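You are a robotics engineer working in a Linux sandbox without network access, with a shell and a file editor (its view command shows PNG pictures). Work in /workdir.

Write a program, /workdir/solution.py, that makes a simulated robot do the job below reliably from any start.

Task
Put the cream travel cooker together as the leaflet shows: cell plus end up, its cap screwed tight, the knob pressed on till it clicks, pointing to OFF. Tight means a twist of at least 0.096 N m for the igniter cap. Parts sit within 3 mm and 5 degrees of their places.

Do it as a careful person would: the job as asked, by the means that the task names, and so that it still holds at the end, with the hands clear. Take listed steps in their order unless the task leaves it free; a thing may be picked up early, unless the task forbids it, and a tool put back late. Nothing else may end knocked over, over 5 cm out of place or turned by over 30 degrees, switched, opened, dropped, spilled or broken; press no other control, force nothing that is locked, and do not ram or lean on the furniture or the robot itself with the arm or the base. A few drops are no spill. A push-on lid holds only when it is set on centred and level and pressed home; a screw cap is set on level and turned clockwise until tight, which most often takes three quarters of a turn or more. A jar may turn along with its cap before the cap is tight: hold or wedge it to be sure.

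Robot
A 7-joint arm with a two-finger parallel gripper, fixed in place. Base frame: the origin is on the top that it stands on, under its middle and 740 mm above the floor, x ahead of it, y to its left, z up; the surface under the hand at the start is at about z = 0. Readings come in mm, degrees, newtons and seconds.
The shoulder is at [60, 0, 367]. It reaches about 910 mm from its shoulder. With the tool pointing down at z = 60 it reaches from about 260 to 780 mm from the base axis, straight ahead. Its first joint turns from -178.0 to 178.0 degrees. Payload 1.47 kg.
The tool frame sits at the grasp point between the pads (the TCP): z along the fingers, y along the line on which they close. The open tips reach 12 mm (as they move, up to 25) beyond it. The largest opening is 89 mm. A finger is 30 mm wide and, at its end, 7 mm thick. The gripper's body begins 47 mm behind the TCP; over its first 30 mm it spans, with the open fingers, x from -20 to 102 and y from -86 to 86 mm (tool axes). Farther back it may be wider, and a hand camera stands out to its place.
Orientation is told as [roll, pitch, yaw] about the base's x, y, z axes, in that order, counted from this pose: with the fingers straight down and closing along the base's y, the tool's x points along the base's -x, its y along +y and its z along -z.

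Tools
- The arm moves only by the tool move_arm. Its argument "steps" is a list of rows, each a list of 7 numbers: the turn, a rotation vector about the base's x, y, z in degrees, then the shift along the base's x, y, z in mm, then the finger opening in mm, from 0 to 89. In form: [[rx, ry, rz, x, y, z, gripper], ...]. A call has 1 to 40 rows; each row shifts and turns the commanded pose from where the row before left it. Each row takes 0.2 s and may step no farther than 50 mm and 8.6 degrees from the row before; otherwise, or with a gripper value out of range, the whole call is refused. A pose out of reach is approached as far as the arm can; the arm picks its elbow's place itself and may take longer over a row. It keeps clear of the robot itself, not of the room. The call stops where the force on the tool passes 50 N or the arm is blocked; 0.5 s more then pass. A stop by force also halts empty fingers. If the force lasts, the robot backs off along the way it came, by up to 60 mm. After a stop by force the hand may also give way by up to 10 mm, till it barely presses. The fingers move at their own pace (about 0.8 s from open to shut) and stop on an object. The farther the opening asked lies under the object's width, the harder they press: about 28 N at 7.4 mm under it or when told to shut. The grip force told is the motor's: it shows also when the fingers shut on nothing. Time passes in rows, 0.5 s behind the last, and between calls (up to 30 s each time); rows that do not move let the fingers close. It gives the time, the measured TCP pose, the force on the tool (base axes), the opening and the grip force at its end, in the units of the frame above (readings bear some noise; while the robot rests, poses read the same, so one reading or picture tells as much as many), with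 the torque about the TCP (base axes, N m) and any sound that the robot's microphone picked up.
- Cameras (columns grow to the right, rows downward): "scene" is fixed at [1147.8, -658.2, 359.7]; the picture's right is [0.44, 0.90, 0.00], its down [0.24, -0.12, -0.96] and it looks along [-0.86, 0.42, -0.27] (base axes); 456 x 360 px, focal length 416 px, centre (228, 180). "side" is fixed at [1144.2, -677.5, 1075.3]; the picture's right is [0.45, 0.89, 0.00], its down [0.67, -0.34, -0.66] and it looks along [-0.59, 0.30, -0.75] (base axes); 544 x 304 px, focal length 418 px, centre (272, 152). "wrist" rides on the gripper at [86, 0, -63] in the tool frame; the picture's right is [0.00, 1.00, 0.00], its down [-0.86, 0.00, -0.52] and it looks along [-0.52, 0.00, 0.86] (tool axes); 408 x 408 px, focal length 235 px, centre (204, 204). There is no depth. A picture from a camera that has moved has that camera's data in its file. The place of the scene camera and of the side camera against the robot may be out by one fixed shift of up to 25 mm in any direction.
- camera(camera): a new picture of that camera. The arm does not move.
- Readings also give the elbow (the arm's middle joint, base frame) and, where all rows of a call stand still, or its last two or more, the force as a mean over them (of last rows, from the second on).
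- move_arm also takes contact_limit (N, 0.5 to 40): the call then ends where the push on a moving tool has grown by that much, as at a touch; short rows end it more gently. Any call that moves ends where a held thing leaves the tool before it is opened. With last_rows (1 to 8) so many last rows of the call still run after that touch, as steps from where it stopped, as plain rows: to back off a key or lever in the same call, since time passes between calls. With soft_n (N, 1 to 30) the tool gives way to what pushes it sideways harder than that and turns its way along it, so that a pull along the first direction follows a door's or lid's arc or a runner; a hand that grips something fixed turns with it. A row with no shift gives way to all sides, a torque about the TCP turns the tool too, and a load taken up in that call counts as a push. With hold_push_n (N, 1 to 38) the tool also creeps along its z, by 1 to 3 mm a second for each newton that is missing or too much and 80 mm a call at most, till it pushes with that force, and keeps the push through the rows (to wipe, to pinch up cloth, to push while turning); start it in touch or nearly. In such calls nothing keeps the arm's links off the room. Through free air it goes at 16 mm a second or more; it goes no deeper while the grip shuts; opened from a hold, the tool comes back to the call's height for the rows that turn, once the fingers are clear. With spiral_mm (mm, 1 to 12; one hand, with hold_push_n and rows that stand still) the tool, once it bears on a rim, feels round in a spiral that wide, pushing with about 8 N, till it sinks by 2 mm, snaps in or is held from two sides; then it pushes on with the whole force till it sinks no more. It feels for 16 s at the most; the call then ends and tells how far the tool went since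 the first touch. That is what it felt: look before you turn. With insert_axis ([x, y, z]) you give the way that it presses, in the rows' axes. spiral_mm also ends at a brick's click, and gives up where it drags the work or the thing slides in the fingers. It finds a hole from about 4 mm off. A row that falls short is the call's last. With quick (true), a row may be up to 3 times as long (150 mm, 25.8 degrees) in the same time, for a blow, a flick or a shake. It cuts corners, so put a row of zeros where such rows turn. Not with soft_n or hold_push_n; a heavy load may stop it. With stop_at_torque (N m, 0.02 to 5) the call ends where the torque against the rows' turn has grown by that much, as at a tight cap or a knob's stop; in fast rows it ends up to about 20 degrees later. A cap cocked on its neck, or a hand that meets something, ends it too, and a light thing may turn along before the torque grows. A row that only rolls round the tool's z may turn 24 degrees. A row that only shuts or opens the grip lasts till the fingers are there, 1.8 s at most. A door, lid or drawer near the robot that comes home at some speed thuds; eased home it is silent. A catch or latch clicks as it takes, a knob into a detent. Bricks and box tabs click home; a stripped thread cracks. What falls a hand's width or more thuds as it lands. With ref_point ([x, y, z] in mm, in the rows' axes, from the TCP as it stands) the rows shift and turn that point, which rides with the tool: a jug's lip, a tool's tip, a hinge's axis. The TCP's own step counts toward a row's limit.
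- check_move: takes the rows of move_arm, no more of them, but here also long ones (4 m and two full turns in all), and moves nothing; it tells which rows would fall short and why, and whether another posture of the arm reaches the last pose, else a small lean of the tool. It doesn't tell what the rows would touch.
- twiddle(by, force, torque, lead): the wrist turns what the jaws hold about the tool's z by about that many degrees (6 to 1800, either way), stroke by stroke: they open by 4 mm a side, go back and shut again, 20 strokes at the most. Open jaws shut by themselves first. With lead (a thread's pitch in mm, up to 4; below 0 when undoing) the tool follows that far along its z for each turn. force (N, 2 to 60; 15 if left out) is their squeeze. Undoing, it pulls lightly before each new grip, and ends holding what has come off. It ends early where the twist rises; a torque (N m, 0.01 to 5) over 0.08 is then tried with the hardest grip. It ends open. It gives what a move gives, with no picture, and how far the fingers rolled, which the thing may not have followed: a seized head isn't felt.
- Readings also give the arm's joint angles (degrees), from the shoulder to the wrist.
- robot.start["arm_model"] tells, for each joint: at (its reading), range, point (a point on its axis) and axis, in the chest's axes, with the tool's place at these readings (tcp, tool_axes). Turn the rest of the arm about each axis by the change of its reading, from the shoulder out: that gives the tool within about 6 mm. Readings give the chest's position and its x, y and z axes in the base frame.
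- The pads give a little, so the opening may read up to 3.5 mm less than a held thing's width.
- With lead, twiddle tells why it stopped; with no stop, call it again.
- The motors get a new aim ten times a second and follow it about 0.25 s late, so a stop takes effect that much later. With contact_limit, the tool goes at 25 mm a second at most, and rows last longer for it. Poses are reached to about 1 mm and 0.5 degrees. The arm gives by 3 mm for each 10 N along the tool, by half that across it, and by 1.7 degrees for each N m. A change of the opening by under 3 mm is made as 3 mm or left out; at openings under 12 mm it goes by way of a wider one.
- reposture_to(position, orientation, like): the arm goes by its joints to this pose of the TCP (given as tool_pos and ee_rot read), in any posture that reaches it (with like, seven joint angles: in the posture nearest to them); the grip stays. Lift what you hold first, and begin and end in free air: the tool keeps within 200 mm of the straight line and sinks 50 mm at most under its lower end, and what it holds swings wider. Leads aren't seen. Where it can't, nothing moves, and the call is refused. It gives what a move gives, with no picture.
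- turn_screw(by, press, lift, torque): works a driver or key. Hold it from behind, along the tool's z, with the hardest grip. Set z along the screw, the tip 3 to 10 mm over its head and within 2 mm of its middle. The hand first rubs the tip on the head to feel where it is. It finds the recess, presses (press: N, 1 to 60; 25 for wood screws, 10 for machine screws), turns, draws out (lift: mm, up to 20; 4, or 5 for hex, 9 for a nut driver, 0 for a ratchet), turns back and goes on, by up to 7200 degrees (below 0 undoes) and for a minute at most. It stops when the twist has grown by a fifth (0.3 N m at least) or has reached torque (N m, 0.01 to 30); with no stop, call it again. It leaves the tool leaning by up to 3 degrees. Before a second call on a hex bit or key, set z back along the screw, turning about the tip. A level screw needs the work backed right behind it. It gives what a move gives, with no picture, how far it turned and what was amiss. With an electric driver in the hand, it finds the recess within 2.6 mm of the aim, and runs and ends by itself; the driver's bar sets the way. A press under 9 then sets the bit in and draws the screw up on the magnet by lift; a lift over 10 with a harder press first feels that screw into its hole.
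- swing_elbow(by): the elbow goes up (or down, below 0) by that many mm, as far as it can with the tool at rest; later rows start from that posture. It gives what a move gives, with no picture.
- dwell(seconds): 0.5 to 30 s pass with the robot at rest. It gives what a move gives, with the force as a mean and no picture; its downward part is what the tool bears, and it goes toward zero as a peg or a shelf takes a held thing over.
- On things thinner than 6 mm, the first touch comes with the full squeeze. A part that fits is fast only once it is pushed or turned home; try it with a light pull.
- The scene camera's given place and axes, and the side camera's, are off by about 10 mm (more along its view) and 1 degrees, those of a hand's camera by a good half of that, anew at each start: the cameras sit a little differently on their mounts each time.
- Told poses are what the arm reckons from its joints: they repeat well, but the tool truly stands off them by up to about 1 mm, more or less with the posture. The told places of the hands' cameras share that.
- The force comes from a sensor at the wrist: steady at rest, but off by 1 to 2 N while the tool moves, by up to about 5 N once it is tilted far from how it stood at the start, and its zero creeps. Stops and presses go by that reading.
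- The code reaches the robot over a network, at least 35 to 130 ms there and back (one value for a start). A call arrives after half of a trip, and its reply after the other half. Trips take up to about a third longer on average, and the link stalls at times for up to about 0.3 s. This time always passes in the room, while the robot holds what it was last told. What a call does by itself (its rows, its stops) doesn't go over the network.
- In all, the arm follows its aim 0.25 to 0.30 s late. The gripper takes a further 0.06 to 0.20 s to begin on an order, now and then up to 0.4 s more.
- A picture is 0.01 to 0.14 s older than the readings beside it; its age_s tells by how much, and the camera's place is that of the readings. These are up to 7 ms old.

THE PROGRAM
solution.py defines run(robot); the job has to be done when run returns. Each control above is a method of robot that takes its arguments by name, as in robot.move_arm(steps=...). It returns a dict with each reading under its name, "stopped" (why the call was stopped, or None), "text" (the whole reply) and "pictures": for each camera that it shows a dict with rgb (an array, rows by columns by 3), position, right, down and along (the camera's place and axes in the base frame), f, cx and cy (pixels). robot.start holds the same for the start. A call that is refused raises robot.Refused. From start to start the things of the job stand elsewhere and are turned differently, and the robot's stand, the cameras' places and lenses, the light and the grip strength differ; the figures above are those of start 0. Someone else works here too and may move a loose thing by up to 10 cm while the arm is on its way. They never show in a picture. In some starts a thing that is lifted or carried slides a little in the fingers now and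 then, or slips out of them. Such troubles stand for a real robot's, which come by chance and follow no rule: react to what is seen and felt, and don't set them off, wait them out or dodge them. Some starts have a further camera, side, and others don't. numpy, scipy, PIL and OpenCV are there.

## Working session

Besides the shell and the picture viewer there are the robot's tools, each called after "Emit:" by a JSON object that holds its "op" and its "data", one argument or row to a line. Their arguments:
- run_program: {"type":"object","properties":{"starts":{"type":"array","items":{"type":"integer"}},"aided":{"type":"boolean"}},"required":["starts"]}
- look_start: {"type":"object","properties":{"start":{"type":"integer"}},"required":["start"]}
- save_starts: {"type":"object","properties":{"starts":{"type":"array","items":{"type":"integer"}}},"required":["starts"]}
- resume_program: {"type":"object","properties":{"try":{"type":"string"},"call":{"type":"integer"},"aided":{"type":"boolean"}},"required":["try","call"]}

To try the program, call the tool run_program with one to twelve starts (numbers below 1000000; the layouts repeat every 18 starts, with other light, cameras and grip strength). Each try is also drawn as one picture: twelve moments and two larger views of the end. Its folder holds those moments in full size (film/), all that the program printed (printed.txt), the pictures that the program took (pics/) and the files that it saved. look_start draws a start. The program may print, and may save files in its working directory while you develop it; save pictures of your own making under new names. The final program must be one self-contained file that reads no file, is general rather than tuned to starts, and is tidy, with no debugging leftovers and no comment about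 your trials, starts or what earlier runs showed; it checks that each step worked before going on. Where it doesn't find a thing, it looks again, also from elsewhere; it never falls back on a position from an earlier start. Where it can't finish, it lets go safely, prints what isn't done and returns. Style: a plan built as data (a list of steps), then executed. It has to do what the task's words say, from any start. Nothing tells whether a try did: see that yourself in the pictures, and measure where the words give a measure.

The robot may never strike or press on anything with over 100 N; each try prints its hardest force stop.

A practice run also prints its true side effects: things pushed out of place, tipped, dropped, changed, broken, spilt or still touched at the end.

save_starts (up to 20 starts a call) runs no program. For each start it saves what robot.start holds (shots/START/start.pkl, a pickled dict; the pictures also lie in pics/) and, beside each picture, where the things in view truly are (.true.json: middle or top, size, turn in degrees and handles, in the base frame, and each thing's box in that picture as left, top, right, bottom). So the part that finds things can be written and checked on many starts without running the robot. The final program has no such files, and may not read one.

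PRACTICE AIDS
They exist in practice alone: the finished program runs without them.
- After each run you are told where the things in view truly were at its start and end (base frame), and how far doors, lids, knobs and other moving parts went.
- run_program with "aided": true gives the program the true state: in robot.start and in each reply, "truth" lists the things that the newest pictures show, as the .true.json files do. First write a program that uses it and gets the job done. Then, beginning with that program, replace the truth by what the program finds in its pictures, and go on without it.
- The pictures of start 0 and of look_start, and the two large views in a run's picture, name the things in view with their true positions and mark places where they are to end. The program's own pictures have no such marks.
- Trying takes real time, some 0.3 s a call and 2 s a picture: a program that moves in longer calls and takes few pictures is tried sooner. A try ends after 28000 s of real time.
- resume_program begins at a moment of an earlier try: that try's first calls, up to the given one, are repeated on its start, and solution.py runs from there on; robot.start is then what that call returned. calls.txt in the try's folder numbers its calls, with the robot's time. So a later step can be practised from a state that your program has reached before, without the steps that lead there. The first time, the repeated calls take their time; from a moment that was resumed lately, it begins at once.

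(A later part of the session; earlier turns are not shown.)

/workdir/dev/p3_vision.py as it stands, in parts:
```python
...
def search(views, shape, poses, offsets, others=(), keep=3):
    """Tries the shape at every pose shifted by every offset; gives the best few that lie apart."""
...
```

View /tmp/m.png

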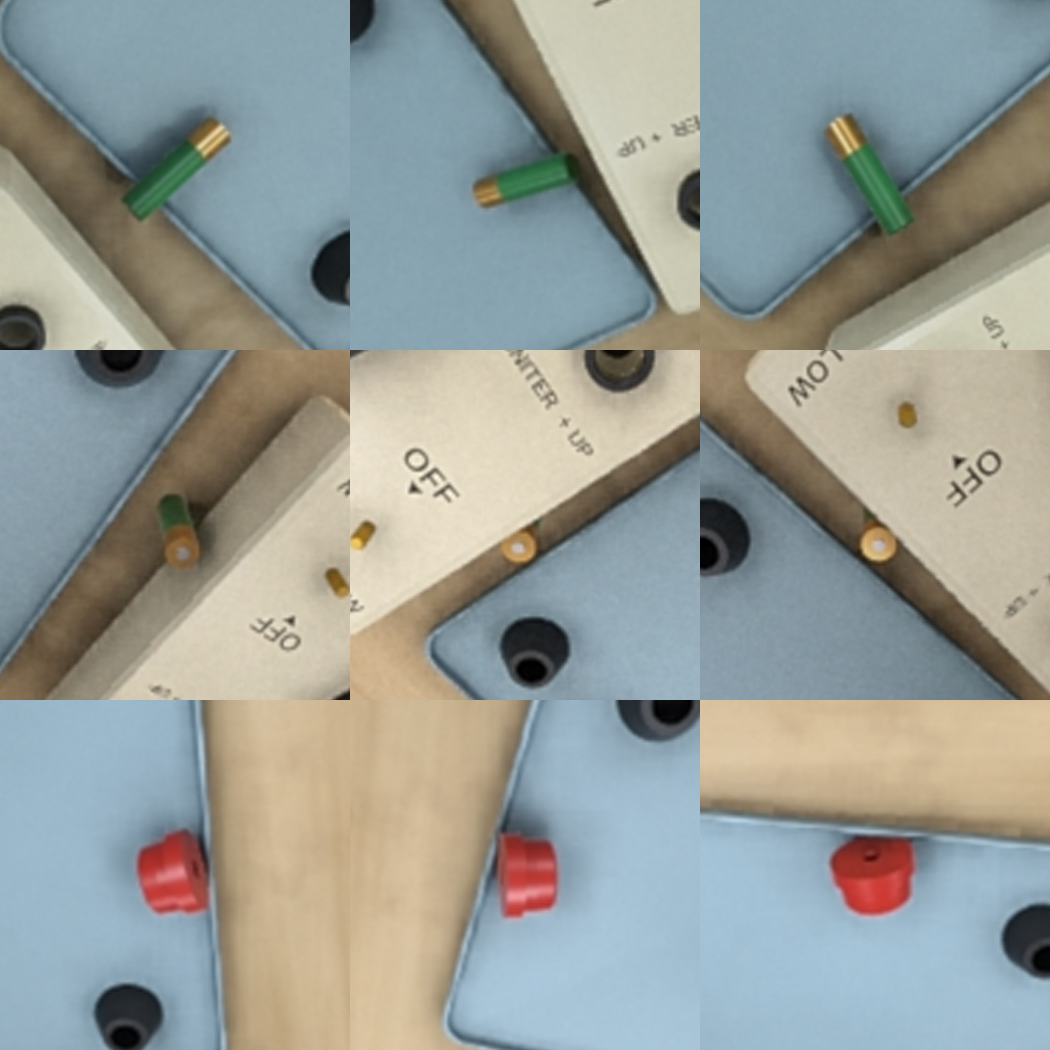

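```bash
cd /workdir && python3 - <<'E'
import re
L=open('runs/021_start37/log.txt').read().splitlines()
idx=[i for i,l in enumerate(L) if (m:=re.search(r' q \[(-?\d+)',l)) and abs(int(m[1]))>55 and i>5]
print(idx)
for i in range(idx[0]-12,min(idx[-1]+8,idx[0]+50)): print(L[i][:230])
E
```

```text
[264, 350, 636, 637, 638, 661, 662, 663, 664, 665, 666, 668, 669, 707, 708, 709, 713, 748, 749, 750, 751, 752, 753, 755]
160 t344 swing_e {'by': 300} -> [361.9 137.3 234.7] [0.3 -0.1 131.6] F[0.3 0.1 0.3] T[-0.02 0.05 0.01] gap 88.9/0 q [26 152 63 -21] el658 !! out of reach, approached as far as the arm can: row 1
161 t346 3x[-0 -1 -0 0] g89  -> [360.7 137.5 235.5] [-0.1 -0.3 131.1] F[0.1 0.0 0.3] T[-0.01 0.02 0.01] gap 88.9/0 q [26 152 63 -21] el657 
162 pic
163 t349 13x[80 8 51 -0] g89  -> [368.3 188.1 235.0] [-0.1 0.1 -148.6] F[0.3 -0.1 0.3] T[0.01 0.04 0.01] gap 88.9/0 q [19 147 -5 -14] el663 
164 t350 repostu  -> [368.2 188.0 234.9] [-0.1 0.0 -148.6] F[0.3 0.2 0.5] T[-0.04 0.04 0.01] gap 88.9/0 q [0 147 -0 -13] el664 
165 t351 3x[0 0 0 0] g89  -> [368.3 188.1 235.1] [-0.1 0.1 -148.6] F[0.2 0.4 0.6] T[-0.07 0.04 0.01] gap 88.9/0 q [0 147 -0 -13] el664 
166 t352 3x[-0 0 -0 -0] g89  -> [369.4 187.8 235.1] [-0.1 0.1 -148.6] F[0.2 -0.3 0.5] T[0.03 0.03 0.01] gap 88.9/0 q [0 147 -0 -13] el664 
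167 pic
   # seated [0.3 -0.3 0.4] yaw 0.0 zax [-1.3 1.8] 0.00
   # crown [336.2 168.5 22.8] yaw -50.4 zax [-0.1 0.2] 0.85 tilt 179.78 0.84 0.85 0.84   ERR [0.1 1.5 -1.2] yaw 76.6 true tilt 180
   # == set the flame crown on top stand_up
   # grasp [327.5 171.7 30.5] yaw -20.5 zax [40.5 -13.9] 7.41 -85.58 43.81 40.00 96.00
168 t385 12x[-47 -104 7 -136] g89  -> [265.3 194.7 99.0] [-0.2 43.6 159.2] F[-0.3 -0.2 0.8] T[0.03 0.06 0.03] gap 88.9/0 q [59 161 166 16] el641 
169 t386 swing_e {'by': 300} -> [265.6 194.5 99.1] [-0.2 43.6 159.2] F[0.0 -0.1 0.7] T[0.02 0.08 0.01] gap 88.9/0 q [46 161 166 12] el646 !! out of reach, approached as far as the arm can: row 1
170 t387 swing_e {'by': 300} -> [265.5 194.5 99.0] [-0.2 43.6 159.2] F[0.4 0.0 0.6] T[0.00 0.11 -0.01] gap 88.9/0 q [46 161 166 12] el646 !! out of reach, approached as far as the arm can: row 1
171 t388 swing_e {'by': 300} -> [265.5 194.5 99.0] [-0.2 43.6 159.2] F[0.3 -0.2 0.8] T[0.04 0.13 0.01] gap 88.9/0 q [46 161 166 12] el646 !! out of reach, approached as far as the arm can: row 1
172 t389 swing_e {'by': 300} -> [265.5 194.5 99.0] [-0.2 43.6 159.2] F[0.0 0.1 0.6] T[-0.01 0.08 -0.01] gap 88.9/0 q [46 161 166 12] el646 !! out of reach, approached as far as the arm can: row 1
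173 t391 3x[0 0 -0 0] g89  -> [265.4 194.4 98.9] [-0.2 44.1 159.7] F[0.3 -0.3 0.4] T[0.03 0.08 0.01] gap 88.9/0 q [46 161 166 12] el646 
174 pic
   # crown [337.2 168.4 22.8] yaw -50.3 zax [-0.1 0.2] 0.87   ERR [1.2 1.4 -1.2] yaw 76.7 true tilt 180
   # grasp [328.6 171.6 30.5] yaw -20.5 zax [40.5 -13.9] 8.18 -85.36 43.81 40.00 96.00
175 t397 4x[-0 31 -11 -32] g89  -> [296.7 183.5 66.7] [-0.2 43.6 159.3] F[0.0 -0.1 0.7] T[0.02 0.08 0.01] gap 88.9/0 q [39 157 171 22] el622 
176 t398 swing_e {'by': 300} -> [296.8 183.6 66.6] [-0.2 43.6 159.2] F[0.0 -0.2 0.8] T[0.03 0.09 0.03] gap 88.9/0 q [26 157 171 20] el628 !! out of reach, approached as far as the arm can: row 1
177 t399 swing_e {'by': 300} -> [296.7 183.5 66.6] [-0.2 43.6 159.3] F[0.0 -0.3 1.0] T[0.05 0.11 0.04] gap 88.9/0 q [26 157 171 20] el627 !! out of reach, approached as far as the arm can: row 1
178 t400 swing_e {'by': 300} -> [296.7 183.5 66.6] [-0.2 43.6 159.3] F[-0.1 -0.2 0.8] T[0.03 0.08 0.03] gap 88.9/0 q [26 157 171 20] el627 !! out of reach, approached as far as the arm can: row 1
179 t400 swing_e {'by': 300} -> [296.7 183.5 66.6] [-0.2 43.6 159.3] F[-0.3 -0.3 0.9] T[0.05 0.07 0.05] gap 88.9/0 q [26 157 171 20] el627 !! out of reach, approached as far as the arm can: row 1
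180 t402 3x[0 -1 0 -0] g89  -> [295.9 184.2 66.4] [-0.2 43.6 159.3] F[0.0 -0.4 0.7] T[0.05 0.08 0.05] gap 88.9/0 q [27 157 171 20] el628 
181 pic
   # crown [337.1 168.6 22.8] yaw -50.3 zax [-0.1 0.2] 0.88   ERR [1.0 1.7 -1.2] yaw 76.7 true tilt 180
182 t404 3x[0 0 0 0] g76  -> [295.9 184.2 66.3] [-0.2 44.1 159.8] F[-0.3 -0.2 0.5] T[0.02 0.03 0.03] gap 75.7/0 q [27 157 172 20] el627 
183 t408 19x[0 33 -12 -36] g76 {'contact_limit': 5} -> [328.1 171.9 31.0] [-0.2 44.1 159.8] F[-0.1 -0.2 0.6] T[0.02 0.06 0.02] gap 75.7/0 q [22 153 176 30] el598 
184 pic
   # crown [336.8 168.7 22.8] yaw -50.2 zax [-0.1 0.2] 0.87   ERR [0.7 1.7 -1.2] yaw 76.8 true tilt 180
185 t410 3x[0 0 0 0] g0  -> [328.0 171.5 31.0] [0.1 44.1 160.0] F[0.0 0.0 0.6] T[0.01 0.08 0.02] gap 57.7/27 q [22 153 176 30] el598 
186 pic
   # hold [0.8 -1.1 12.1] yaw 39.3 zax [-44.3 -0.2] 
   # crown [336.8 169.5 22.8] yaw -50.4 zax [-0.1 0.2]    ERR [-0.2 1.5 -1.2] yaw 75.6 true tilt 180
187 t413 10x[0 0 0 35] g0 {'contact_limit': 9} -> [328.4 171.1 65.8] [0.1 44.0 160.0] F[0.3 0.1 -0.6] T[-0.01 0.11 -0.01] gap 57.7/28 q [24 156 170 20] el626 
188 pic
   # hold [0.6 -1.3 11.9] yaw 38.1 zax [-41.5 -0.2] 0.85
   # crown [337.0 169.3 57.7] yaw -50.4 zax [2.4 -0.7]    ERR [0.4 1.2 -1.3] yaw 75.6 true tilt 180
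189 t415 3x[0 0 0 15] g0  -> [328.7 171.7 80.8] [0.1 44.0 160.0] F[-0.2 0.0 -0.5] T[0.01 0.07 0.00] gap 57.7/28 q [25 158 167 16] el636 
190 t420 22x[95 30 -137 -0] g0  -> [357.8 34.5 81.1] [-0.3 -42.5 -59.7] F[-0.1 -0.2 -1.1] T[0.05 0.04 0.02] gap 57.7/28 q [13 156 -14 15] el637 
191 t421 3x[0 0 0 -7] g0  -> [358.1 34.7 73.6] [-0.4 -42.4 -59.2] F[-0.4 -0.7 -1.0] T[0.11 0.01 0.07] gap 57.7/28 q [13 155 -12 17] el633 
192 pic
   # hold [0.8 -0.2 11.6] yaw 37.8 zax [-41.9 1.3] 0.83
   # crown [361.6 28.3 64.5] yaw 41.5 zax [31.6 -57.7]    ERR [-0.2 -0.1 0.5] yaw 12.5 true tilt 93
193 t423 4x[-2 -1 -1 -10] g0  -> [357.4 33.8 64.1] [-0.8 -42.0 -60.6] F[0.1 -0.3 -0.9] T[0.08 0.06 0.00] gap 57.7/28 q [12 154 -11 19] el627 
194 t426 20x[-0 0 -0 -26] g0 {'contact_limit': 3} -> [358.2 34.0 43.8] [-0.9 -42.0 -60.6] F[-0.3 -0.1 0.5] T[0.02 0.03 0.01] gap 57.7/28 q [12 152 -7 25] el612 !! stopped in row 16: TOUCH
195 t428 3x[0 0 0 0] g70  -> [358.2 34.0 43.7] [-0.9 -42.0 -60.6] F[-0.3 0.1 0.5] T[0.01 0.02 0.00] gap 69.9/0 q [12 152 -7 25] el612 
196 t430 8x[0 -17 32 41] g70  -> [340.2 66.8 84.4] [-0.8 -42.0 -60.6] F[0.2 -0.5 0.3] T[0.06 0.05 0.01] gap 69.9/0 q [18 155 -15 15] el638 
197 t432 3x[0 0 0 0] g89  -> [340.2 66.8 84.4] [-0.8 -42.0 -60.6] F[0.0 -0.2 0.4] T[0.05 0.04 0.01] gap 88.9/0 q [18 155 -15 15] el638 
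198 t435 10x[-32 31 -8 151] g89  -> [370.8 58.9 234.7] [0.0 0.0 -96.7] F[0.1 -0.1 0.3] T[0.01 0.04 0.01] gap 88.9/0 q [-7 155 -70 -23] el657 
199 t436 3x[0 0 -0 0] g89  -> [370.7 58.8 234.5] [0.0 0.0 -96.7] F[0.2 -0.1 0.4] T[0.01 0.04 0.01] gap 88.9/0 q [-7 155 -70 -23] el658 
200 pic
201 t441 24x[-160 5 -79 0] g89  -> [376.1 -20.8 234.7] [0.1 -0.2 103.8] F[0.0 0.0 0.3] T[0.00 0.02 0.01] gap 88.9/0 q [12 155 67 -23] el657 
202 t442 3x[-0 -0 0 0] g89  -> [376.0 -20.8 234.7] [0.1 -0.2 103.8] F[-0.1 0.1 0.4] T[-0.02 0.01 0.01] gap 88.9/0 q [12 155 67 -23] el657 
203 pic
204 t446 13x[80 30 42 0] g89  -> [406.0 21.3 235.3] [0.0 0.0 -176.5] F[0.2 0.0 0.2] T[-0.01 0.04 0.01] gap 88.9/0 q [4 150 -1 -16] el663 
205 t447 3x[0 0 0 -0] g89  -> [405.9 21.2 235.3] [0.0 0.0 -176.5] F[0.1 0.0 0.3] T[-0.01 0.02 0.01] gap 88.9/0 q [4 150 -1 -16] el663 
206 pic
   # seated [-0.6 0.2 0.2] yaw 0.0 zax [0.3 -1.2] 0.03
```

```bash
cd /workdir && sed -n '628,760p' runs/021_start37/log.txt | grep -v "pic$\|seated" | sed 's/ T\[[^]]*\]//; s/out of reach, approached as far as the arm can/OOR/; s/ true tilt/ tt/' | cut -c1-170
```

```text
404 t934 3x[0 0 0 0] g49  -> [400.4 3.6 55.3] [0.3 56.4 131.5] F[-0.1 -0.6 -0.2] gap 48.9/0 q [36 152 175 36] el579 
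405 t937 20x[-0 27 -32 -28] g49 {'contact_limit': 5} -> [418.7 -16.9 36.1] [-0.2 56.5 131.0] F[0.0 -0.7 0.0] gap 48.9/0 q [31 149 175 40] el564 !! stopped in row 14: TOUC
   # TROUBLE the fingers met something on their way in
406 t938 3x[0 0 0 0] g49  -> [418.6 -16.8 36.1] [-0.1 56.5 131.0] F[-0.3 -0.5 -0.1] gap 48.9/0 q [31 149 175 40] el564 
407 t941 11x[0 0 0 40] g49 {'contact_limit': 12} -> [419.1 -16.7 75.6] [-0.1 56.5 131.1] F[-0.1 -0.5 -0.1] gap 48.9/0 q [35 153 171 30] el600 
   # == screw the cap on tight locate
   # == screw the cap on tight stand_up
   # grasp [429.7 -29.8 30.2] yaw 130.5 zax [20.5 -24.2] 23.08 116.39 32.59 56.00 0.00
408 t948 27x[127 -23 26 35] g89  -> [396.1 9.5 110.9] [0.3 -32.5 -49.8] F[0.3 -0.7 -0.5] gap 88.9/0 q [28 158 -34 5] el655 
409 t952 repostu  -> [396.0 9.1 110.4] [0.1 -32.3 -49.5] F[0.0 -0.8 -0.3] gap 88.9/0 q [-58 161 -148 38] el581 
410 t954 3x[0 0 0 0] g89  -> [396.4 9.3 110.0] [0.1 -32.2 -49.5] F[0.0 -0.7 -0.3] gap 88.9/0 q [-58 161 -148 38] el581 
411 t955 3x[-0 0 -0 0] g89  -> [396.2 9.5 111.2] [-0.1 -32.9 -49.4] F[0.3 -0.4 -0.2] gap 88.9/0 q [-58 161 -147 39] el577 
   # cap [451.2 -53.0 14.5] yaw 134.7 zax [-44.3 45.7] 0.63   ERR [0.8 -0.4 -0.3] yaw -91.3 tt 90
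   # grasp [431.7 -33.1 30.2] yaw 134.2 zax [22.1 -22.6] 23.48 121.70 32.59 56.00 0.00
413 t958 4x[4 17 -23 -39] g89  -> [413.7 -14.1 72.4] [0.5 -32.7 -46.1] F[0.0 -0.4 -0.3] gap 88.9/0 q [-28 160 -145 34] el585 
414 t959 swing_e {'by': 300} -> [413.5 -14.2 72.4] [0.5 -32.7 -46.1] F[0.1 -0.4 -0.3] gap 88.9/0 q [-28 160 -145 34] el585 !! OOR: row 1
415 t960 swing_e {'by': 300} -> [413.5 -14.2 72.4] [0.5 -32.7 -46.1] F[-0.2 -0.1 -0.1] gap 88.9/0 q [-28 160 -145 34] el585 !! OOR: row 1
416 t961 swing_e {'by': 300} -> [413.5 -14.2 72.4] [0.5 -32.7 -46.1] F[-0.1 -0.2 -0.2] gap 88.9/0 q [-28 160 -145 34] el585 !! OOR: row 1
417 t962 swing_e {'by': 300} -> [413.5 -14.2 72.4] [0.5 -32.7 -46.1] F[-0.1 -0.3 -0.3] gap 88.9/0 q [-28 160 -145 34] el585 !! OOR: row 1
418 t963 3x[0 -1 0 -0] g89  -> [412.5 -13.8 71.3] [-0.3 -32.5 -45.6] F[0.2 -0.4 -0.4] gap 88.9/0 q [-28 160 -146 34] el584 
   # cap [451.3 -52.4 14.5] yaw 132.5 zax [-45.8 44.1] 0.69   ERR [0.7 -0.1 -0.3] yaw -93.5 tt 90
420 t965 3x[0 0 0 0] g49  -> [412.5 -13.8 71.3] [-0.3 -32.5 -45.6] F[-0.1 -0.5 0.0] gap 48.9/0 q [-28 160 -146 34] el584 
421 t969 19x[2 19 -19 -41] g49 {'contact_limit': 5} -> [428.2 -30.2 38.2] [0.2 -32.4 -44.4] F[-0.8 -1.0 1.4] gap 48.9/0 q [-22 156 -140 41] el556 !! stopped in row 16: TO
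422 t970 3x[0 0 0 4] g49  -> [428.2 -29.7 41.4] [0.2 -32.4 -44.4] F[-0.1 0.0 -0.3] gap 48.9/0 q [-22 157 -140 40] el559 
   # cap [451.2 -52.1 14.5] yaw 132.5 zax [-47.4 42.6] 0.63   ERR [-0.6 1.0 -0.3] yaw -95.5 tt 90
424 t972 3x[0 0 0 0] g0  -> [427.9 -29.6 42.1] [0.2 -32.4 -44.4] F[-0.7 0.5 1.3] gap 27.3/28 q [-22 157 -140 40] el560 
   # TROUBLE the fingers did not close on the cap
425 t973 3x[0 0 0 0] g0  -> [427.9 -29.6 42.1] [0.1 -32.4 -44.4] F[-0.7 0.5 1.5] gap 27.3/28 q [-22 157 -140 40] el560 
426 t974 3x[0 0 0 0] g41  -> [427.9 -29.6 42.0] [0.1 -32.4 -44.4] F[0.1 -0.1 -0.7] gap 40.8/0 q [-22 157 -140 40] el560 
427 t977 10x[0 0 0 40] g41 {'contact_limit': 12} -> [427.8 -29.6 81.7] [0.1 -32.3 -44.4] F[0.0 -0.1 -0.3] gap 40.8/0 q [-31 160 -147 32] el593 
   # == screw the cap on tight locate
428 t980 12x[-60 36 15 153] g89  -> [463.9 -15.1 234.9] [0.1 -0.2 -107.6] F[0.0 -0.2 -0.5] gap 88.9/0 q [-99 136 -106 36] el611 
429 t981 swing_e {'by': 300} -> [463.9 -14.8 234.4] [0.1 -0.2 -107.6] F[0.0 -0.2 -0.5] gap 88.9/0 q [-108 138 -89 15] el654 !! OOR: row 1
430 t982 swing_e {'by': 300} -> [463.9 -14.4 234.5] [0.1 -0.2 -107.6] F[0.5 -0.1 -0.4] gap 88.9/0 q [-116 138 -85 11] el659 !! OOR: row 1
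431 t983 swing_e {'by': 300} -> [463.9 -14.5 234.5] [0.1 -0.2 -107.6] F[0.3 -0.2 -0.3] gap 88.9/0 q [-116 138 -85 11] el659 !! OOR: row 1
432 t984 swing_e {'by': 300} -> [463.9 -14.5 234.5] [0.1 -0.2 -107.6] F[0.6 0.0 -0.4] gap 88.9/0 q [-116 138 -85 11] el659 !! OOR: row 1
433 t985 3x[-0 -0 0 0] g89  -> [463.1 -14.5 234.8] [0.1 -0.2 -107.6] F[0.3 0.0 -0.2] gap 88.9/0 q [-116 139 -85 12] el659 
435 t991 24x[-160 -10 -78 0] g89  -> [453.4 -92.5 235.7] [0.0 0.1 92.4] F[0.4 0.0 -0.7] gap 88.9/0 q [-100 136 44 34] el616 
436 t992 swing_e {'by': 300} -> [453.3 -92.4 235.2] [0.0 0.1 92.4] F[0.5 -0.3 -0.5] gap 88.9/0 q [-130 139 68 8] el662 !! OOR: row 1
437 t996 repostu  -> [453.0 -92.4 235.2] [0.1 0.0 92.6] F[0.4 -0.5 -0.7] gap 88.9/0 q [-0 139 74 -5] el663 
438 t997 3x[0 0 0 0] g89  -> [453.0 -92.4 235.2] [0.2 0.0 92.5] F[0.3 -0.3 -0.8] gap 88.9/0 q [-0 139 74 -5] el663 
439 t998 3x[-0 0 0 -0] g89  -> [453.0 -92.5 235.1] [-0.3 0.2 92.0] F[0.1 -0.5 -0.2] gap 88.9/0 q [-0 139 75 -5] el664 
441 t1002 13x[80 38 35 -0] g89  -> [491.3 -57.9 234.9] [0.0 0.0 172.9] F[0.1 -0.1 -0.3] gap 88.9/0 q [1 132 -0 1] el659 
442 t1003 3x[-0 -0 0 0] g89  -> [491.2 -57.9 234.8] [0.0 0.1 172.4] F[0.2 -0.1 0.3] gap 88.9/0 q [0 132 0 1] el659 
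   # cap [453.0 -50.8 14.4] yaw 138.8 zax [-48.7 41.2] 0.56 tilt 88.63 0.60 0.60 0.43   ERR [-0.1 1.1 -0.3] yaw -90.2 tt 90
   # == screw the cap on tight stand_up
   # grasp [432.1 -32.6 28.3] yaw -41.2 zax [36.7 -31.6] 21.80 -64.59 52.63 30.00 6.00
444 t1036 11x[-29 -116 75 -149] g89  -> [375.4 17.4 86.3] [0.1 52.3 138.8] F[-0.1 -0.5 -0.3] gap 88.9/0 q [26 161 173 18] el632 
445 t1037 swing_e {'by': 300} -> [375.6 17.3 86.5] [0.2 52.3 138.7] F[0.0 -0.4 -0.1] gap 88.9/0 q [26 161 173 18] el632 !! OOR: row 1
446 t1038 swing_e {'by': 300} -> [375.5 17.3 86.4] [0.2 52.3 138.8] F[-0.1 -0.5 -0.5] gap 88.9/0 q [26 161 173 18] el632 !! OOR: row 1
447 t1038 swing_e {'by': 300} -> [375.5 17.3 86.4] [0.2 52.3 138.8] F[-0.1 -0.4 -0.4] gap 88.9/0 q [26 161 173 18] el632 !! OOR: row 1
448 t1039 swing_e {'by': 300} -> [375.6 17.3 86.4] [0.2 52.3 138.8] F[-0.1 -0.7 -0.5] gap 88.9/0 q [26 161 173 18] el632 !! OOR: row 1
449 t1041 3x[0 -0 -0 -0] g89  -> [375.4 17.3 86.3] [-0.1 52.7 138.5] F[0.1 0.1 0.0] gap 88.9/0 q [27 161 174 18] el631 
   # cap [453.0 -51.3 14.4] yaw 137.9 zax [-47.9 42.0] 0.59   ERR [0.1 0.7 -0.3] yaw -91.1 tt 90
   # grasp [432.4 -32.7 27.5] yaw -42.0 zax [38.3 -34.0] 22.05 -67.75 56.63 26.00 6.00
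451 t1044 4x[-1 26 -22 -31] g89  -> [401.1 -4.7 54.5] [0.3 56.8 138.4] F[0.1 -0.2 -0.1] gap 88.9/0 q [33 156 175 34] el585 
452 t1045 swing_e {'by': 300} -> [401.1 -4.8 54.6] [0.3 56.8 138.4] F[-0.1 -0.2 -0.3] gap 88.9/0 q [33 156 175 34] el585 !! OOR: row 1
453 t1046 swing_e {'by': 300} -> [401.1 -4.8 54.6] [0.3 56.8 138.4] F[0.0 -0.1 -0.4] gap 88.9/0 q [33 156 175 34] el585 !! OOR: row 1
454 t1047 swing_e {'by': 300} -> [401.1 -4.8 54.6] [0.3 56.8 138.4] F[-0.2 -0.2 -0.2] gap 88.9/0 q [33 156 175 34] el585 !! OOR: row 1
455 t1048 swing_e {'by': 300} -> [401.1 -4.8 54.6] [0.3 56.8 138.4] F[0.1 -0.2 -0.3] gap 88.9/0 q [33 156 175 34] el585 !! OOR: row 1
456 t1049 3x[-0 0 0 0] g89  -> [402.0 -5.0 55.4] [-0.4 56.6 137.8] F[-0.2 -0.2 -0.3] gap 88.9/0 q [33 156 175 34] el586 
   # cap [453.0 -51.6 14.4] yaw 138.7 zax [-47.9 42.1] 0.59   ERR [0.1 0.5 -0.3] yaw -90.3 tt 90
458 t1051 3x[0 0 0 0] g49  -> [402.1 -4.9 55.4] [-0.5 56.6 137.8] F[-0.2 -0.3 -0.3] gap 48.9/0 q [33 156 175 34] el586 
459 t1054 19x[-0 30 -28 -28] g49 {'contact_limit': 5} -> [423.7 -24.3 36.0] [-0.1 56.7 137.8] F[-0.1 -1.0 0.9] gap 48.9/0 q [28 152 175 38] el569 !! stopped in row 14: TO
   # TROUBLE the fingers met something on their way in
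460 t1056 3x[0 0 0 0] g49  -> [423.8 -24.1 36.0] [-0.1 56.7 137.8] F[-0.3 -1.0 0.8] gap 48.9/0 q [28 152 175 38] el569 
461 t1058 11x[0 0 0 40] g49 {'contact_limit': 12} -> [423.5 -24.2 75.3] [0.0 56.7 137.9] F[-0.2 -0.4 -0.5] gap 48.9/0 q [32 156 171 28] el606 
   # == screw the cap on tight locate
   # == screw the cap on tight stand_up
   # grasp [432.4 -32.9 30.1] yaw 137.9 zax [23.6 -21.2] 21.78 126.27 32.63 56.00 0.00
462 t1066 27x[127 -29 26 35] g89  -> [394.7 2.0 110.4] [0.4 -32.8 -42.1] F[-0.2 -0.2 -0.4] gap 88.9/0 q [20 159 -32 4] el656 
463 t1070 repostu  -> [394.8 1.6 110.2] [-0.1 -32.7 -41.8] F[-0.1 -0.2 -0.4] gap 88.9/0 q [-87 157 -26 84] el393 
464 t1072 3x[0 0 0 0] g89  -> [394.9 1.6 110.2] [-0.1 -32.6 -41.9] F[-0.4 -0.4 -0.3] gap 88.9/0 q [-87 157 -26 84] el394 
465 t1073 3x[-0 -1 -0 -0] g89  -> [394.0 1.8 110.1] [-0.1 -32.6 -41.9] F[0.1 -0.2 -0.7] gap 88.9/0 q [-87 157 -26 84] el394 
   # cap [455.8 -53.0 14.4] yaw 140.7 zax [-49.9 40.1] 0.63   ERR [0.6 0.7 -0.3] yaw -91.3 tt 90
   # grasp [434.5 -35.1 30.1] yaw 139.9 zax [24.4 -20.3] 18.52 129.35 32.63 56.00 0.00
467 t1076 4x[2 20 -20 -38] g89  -> [413.4 -17.7 71.7] [0.4 -32.8 -40.4] F[-0.1 0.1 -0.7] gap 88.9/0 q [-78 155 -36 88] el366 
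468 t1079 swing_e {'by': 300} -> [413.9 -17.9 72.7] [0.5 -32.8 -40.4] F[-0.3 -0.2 -0.7] gap 88.9/0 q [-37 164 -131 35] el582 !! OOR: row 1
469 t1080 swing_e {'by': 300} -> [413.9 -18.1 72.7] [0.5 -32.8 -40.4] F[0.2 0.0 0.0] gap 88.9/0 q [-27 163 -142 33] el587 !! OOR: row 1
470 t1081 swing_e {'by': 300} -> [413.9 -18.2 72.6] [0.4 -32.8 -40.4] F[0.0 -0.2 -0.3] gap 88.9/0 q [-27 163 -142 33] el587 !! OOR: row 1
471 t1082 swing_e {'by': 300} -> [413.9 -18.2 72.6] [0.4 -32.8 -40.4] F[0.3 -0.3 -0.2] gap 88.9/0 q [-27 163 -142 33] el587 !! OOR: row 1
472 t1083 3x[0 -0 0 -0] g89  -> [414.1 -17.3 72.5] [0.2 -32.4 -40.3] F[-0.2 0.2 -0.6] gap 88.9/0 q [-28 163 -142 33] el589 
   # cap [455.3 -52.5 14.4] yaw 139.6 zax [-50.7 39.3] 0.61   ERR [-0.0 1.1 -0.3] yaw -92.4 tt 90
474 t1085 3x[0 0 0 0] g49  -> [414.0 -17.4 72.5] [0.2 -32.4 -40.3] F[-0.2 0.0 -0.4] gap 48.9/0 q [-27 163 -142 33] el588 
475 t1089 19x[1 20 -18 -42] g49 {'contact_limit': 5} -> [430.6 -32.7 36.3] [0.4 -32.8 -39.4] F[0.0 -0.1 -0.7] gap 48.9/0 q [-23 158 -137 42] el551 !! stopped in row 17: T
476 t1090 3x[0 0 0 4] g49  -> [430.7 -32.5 40.0] [0.3 -32.9 -39.4] F[-0.1 0.1 -0.2] gap 48.9/0 q [-24 158 -138 42] el554 
   # cap [455.5 -52.6 14.4] yaw 141.0 zax [-52.9 37.1] 0.58   ERR [-1.1 0.7 -0.3] yaw -94.0 tt 90
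478 t1092 3x[0 0 0 0] g0  -> [430.7 -32.4 39.9] [0.3 -32.9 -39.4] F[0.0 0.1 -0.4] gap 29.1/28 q [-24 158 -138 42] el554 
   # hold [-13.9 0.2 39.3] yaw -0.4 zax [55.7 0.3] 
   # cap [456.5 -53.0 14.4] yaw 138.8 zax [-50.5 39.5]    ERR [-0.8 -0.4 -0.3] yaw -96.2 tt 90
480 t1095 10x[0 0 0 35] g0 {'contact_limit': 9} -> [430.4 -32.4 75.1] [0.3 -32.8 -39.4] F[-0.1 -0.1 -0.6] gap 29.1/28 q [-29 161 -143 33] el588 
   # hold [-13.4 0.1 43.2] yaw -0.2 zax [48.1 0.5] 0.83
   # cap [457.4 -54.2 46.1] yaw 140.1 zax [-49.4 39.1]    ERR [0.3 -1.6 -2.0] yaw -94.9 tt 90
482 t1102 29x[-158 -76 71 -2] g0  -> [354.7 39.3 73.0] [0.8 48.2 121.0] F[0.1 -0.2 -0.5] gap 29.1/28 q [-10 138 1 48] el526 
483 t1102 swing_e {'by': 300} -> [354.7 39.4 73.0] [0.8 48.2 121.0] F[0.0 -0.2 -0.4] gap 29.1/28 q [-10 138 1 48] el526 !! OOR: row 1
484 t1103 swing_e {'by': 300} -> [354.7 39.4 72.9] [0.8 48.2 121.0] F[-0.1 0.0 -0.7] gap 29.1/28 q [-10 138 1 48] el526 !! OOR: row 1
485 t1104 swing_e {'by': 300} -> [354.7 39.4 73.0] [0.8 48.2 121.0] F[-0.1 0.0 -0.5] gap 29.1/28 q [-10 138 1 48] el526 !! OOR: row 1
486 t1105 swing_e {'by': 300} -> [354.7 39.4 72.9] [0.8 48.2 121.0] F[-0.2 -0.2 -0.7] gap 29.1/28 q [-10 138 1 48] el526 !! OOR: row 1
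487 t1106 3x[-1 -0 -0 -0] g0  -> [354.9 38.8 73.1] [0.8 48.2 120.5] F[-0.2 -0.3 -0.7] gap 29.1/27 q [-10 137 0 48] el526 
   # hold [-15.1 -1.0 42.5] yaw -0.3 zax [49.9 0.9] 0.72
   # cap [366.2 20.4 33.5] yaw -59.9 zax [0.6 -1.7]    ERR [2.3 0.0 -2.5] yaw -128.9 tt 10
489 t1108 4x[-0 -1 -0 -10] g0  -> [354.5 38.5 62.6] [1.5 49.8 120.6] F[-0.2 -0.1 -0.4] gap 29.1/27 q [-9 135 1 51] el510 
490 t1112 20x[0 -0 -0 -26] g0 {'contact_limit': 3} -> [354.3 38.8 43.0] [1.5 49.9 120.6] F[-0.2 -0.3 0.3] gap 29.1/28 q [-9 133 4 55] el491 !! stopped in row 17: TOUCH
491 t1114 3x[0 0 0 0] g43  -> [354.3 38.8 43.0] [1.5 49.9 120.6] F[-0.4 -0.2 -0.4] gap 42.9/0 q [-9 133 4 55] el491 
492 t1116 8x[0 -20 37 35] g43  -> [333.8 75.1 78.2] [1.5 49.9 120.6] F[-0.2 -0.4 -0.4] gap 42.9/0 q [-3 132 -2 48] el522 
493 t1118 3x[0 0 0 0] g89  -> [333.8 75.1 78.0] [1.5 49.9 120.6] F[-0.3 -0.4 -0.5] gap 88.9/0 q [-3 132 -2 48] el522 
494 t1123 23x[126 36 -16 157] g89  -> [368.6 59.3 233.1] [0.4 -0.7 -98.6] F[-0.2 0.2 0.0] gap 88.9/0 q [106 136 -176 80] el431 !! OOR: row 21 (row 21: joint 6, 7 at its e
495 t1124 swing_e {'by': 300} -> [368.3 59.5 232.7] [0.3 -0.9 -98.5] F[-0.2 0.0 -0.5] gap 88.9/0 q [106 136 -175 80] el431 !! OOR: row 1
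496 t1125 swing_e {'by': 300} -> [368.3 59.5 232.7] [0.3 -0.8 -98.6] F[-0.1 0.1 -0.1] gap 88.9/0 q [106 136 -175 80] el431 !! OOR: row 1
497 t1126 swing_e {'by': 300} -> [368.3 59.5 232.7] [0.3 -0.8 -98.6] F[0.1 0.3 -0.2] gap 88.9/0 q [106 136 -175 80] el431 !! OOR: row 1
498 t1127 swing_e {'by': 300} -> [368.3 59.5 232.7] [0.3 -0.8 -98.6] F[0.3 0.2 -0.3] gap 88.9/0 q [106 136 -175 80] el431 !! OOR: row 1
499 t1128 3x[2 2 -1 2] g89  -> [368.3 59.5 232.7] [0.3 -0.8 -98.6] F[0.0 0.3 -0.5] gap 88.9/0 q [106 136 -175 80] el431 !! OOR: row 1 (row 1: joint 6, 7 at its end (1 is 
501 t1133 24x[-158 7 -79 2] g89  -> [375.1 -18.5 235.1] [0.1 0.2 103.9] F[0.2 0.4 0.0] gap 88.9/0 q [92 130 -61 36] el605 
502 t1135 swing_e {'by': 300} -> [374.8 -18.3 235.6] [0.1 0.3 104.0] F[-0.3 0.6 -0.1] gap 88.9/0 q [52 126 -96 10] el651 !! OOR: row 1
503 t1139 repostu  -> [374.4 -18.7 235.6] [0.2 0.2 104.1] F[0.0 0.3 -0.1] gap 88.9/0 q [1 155 72 -23] el657 
504 t1140 3x[0 0 0 0] g89  -> [374.5 -18.5 235.5] [0.2 0.2 104.1] F[0.0 0.4 -0.2] gap 88.9/0 q [1 155 72 -23] el658 
505 t1141 3x[-1 1 -1 -0] g89  -> [375.4 -20.2 234.3] [0.2 0.2 103.6] F[-0.3 0.2 -0.3] gap 88.9/0 q [1 155 73 -22] el658 
```

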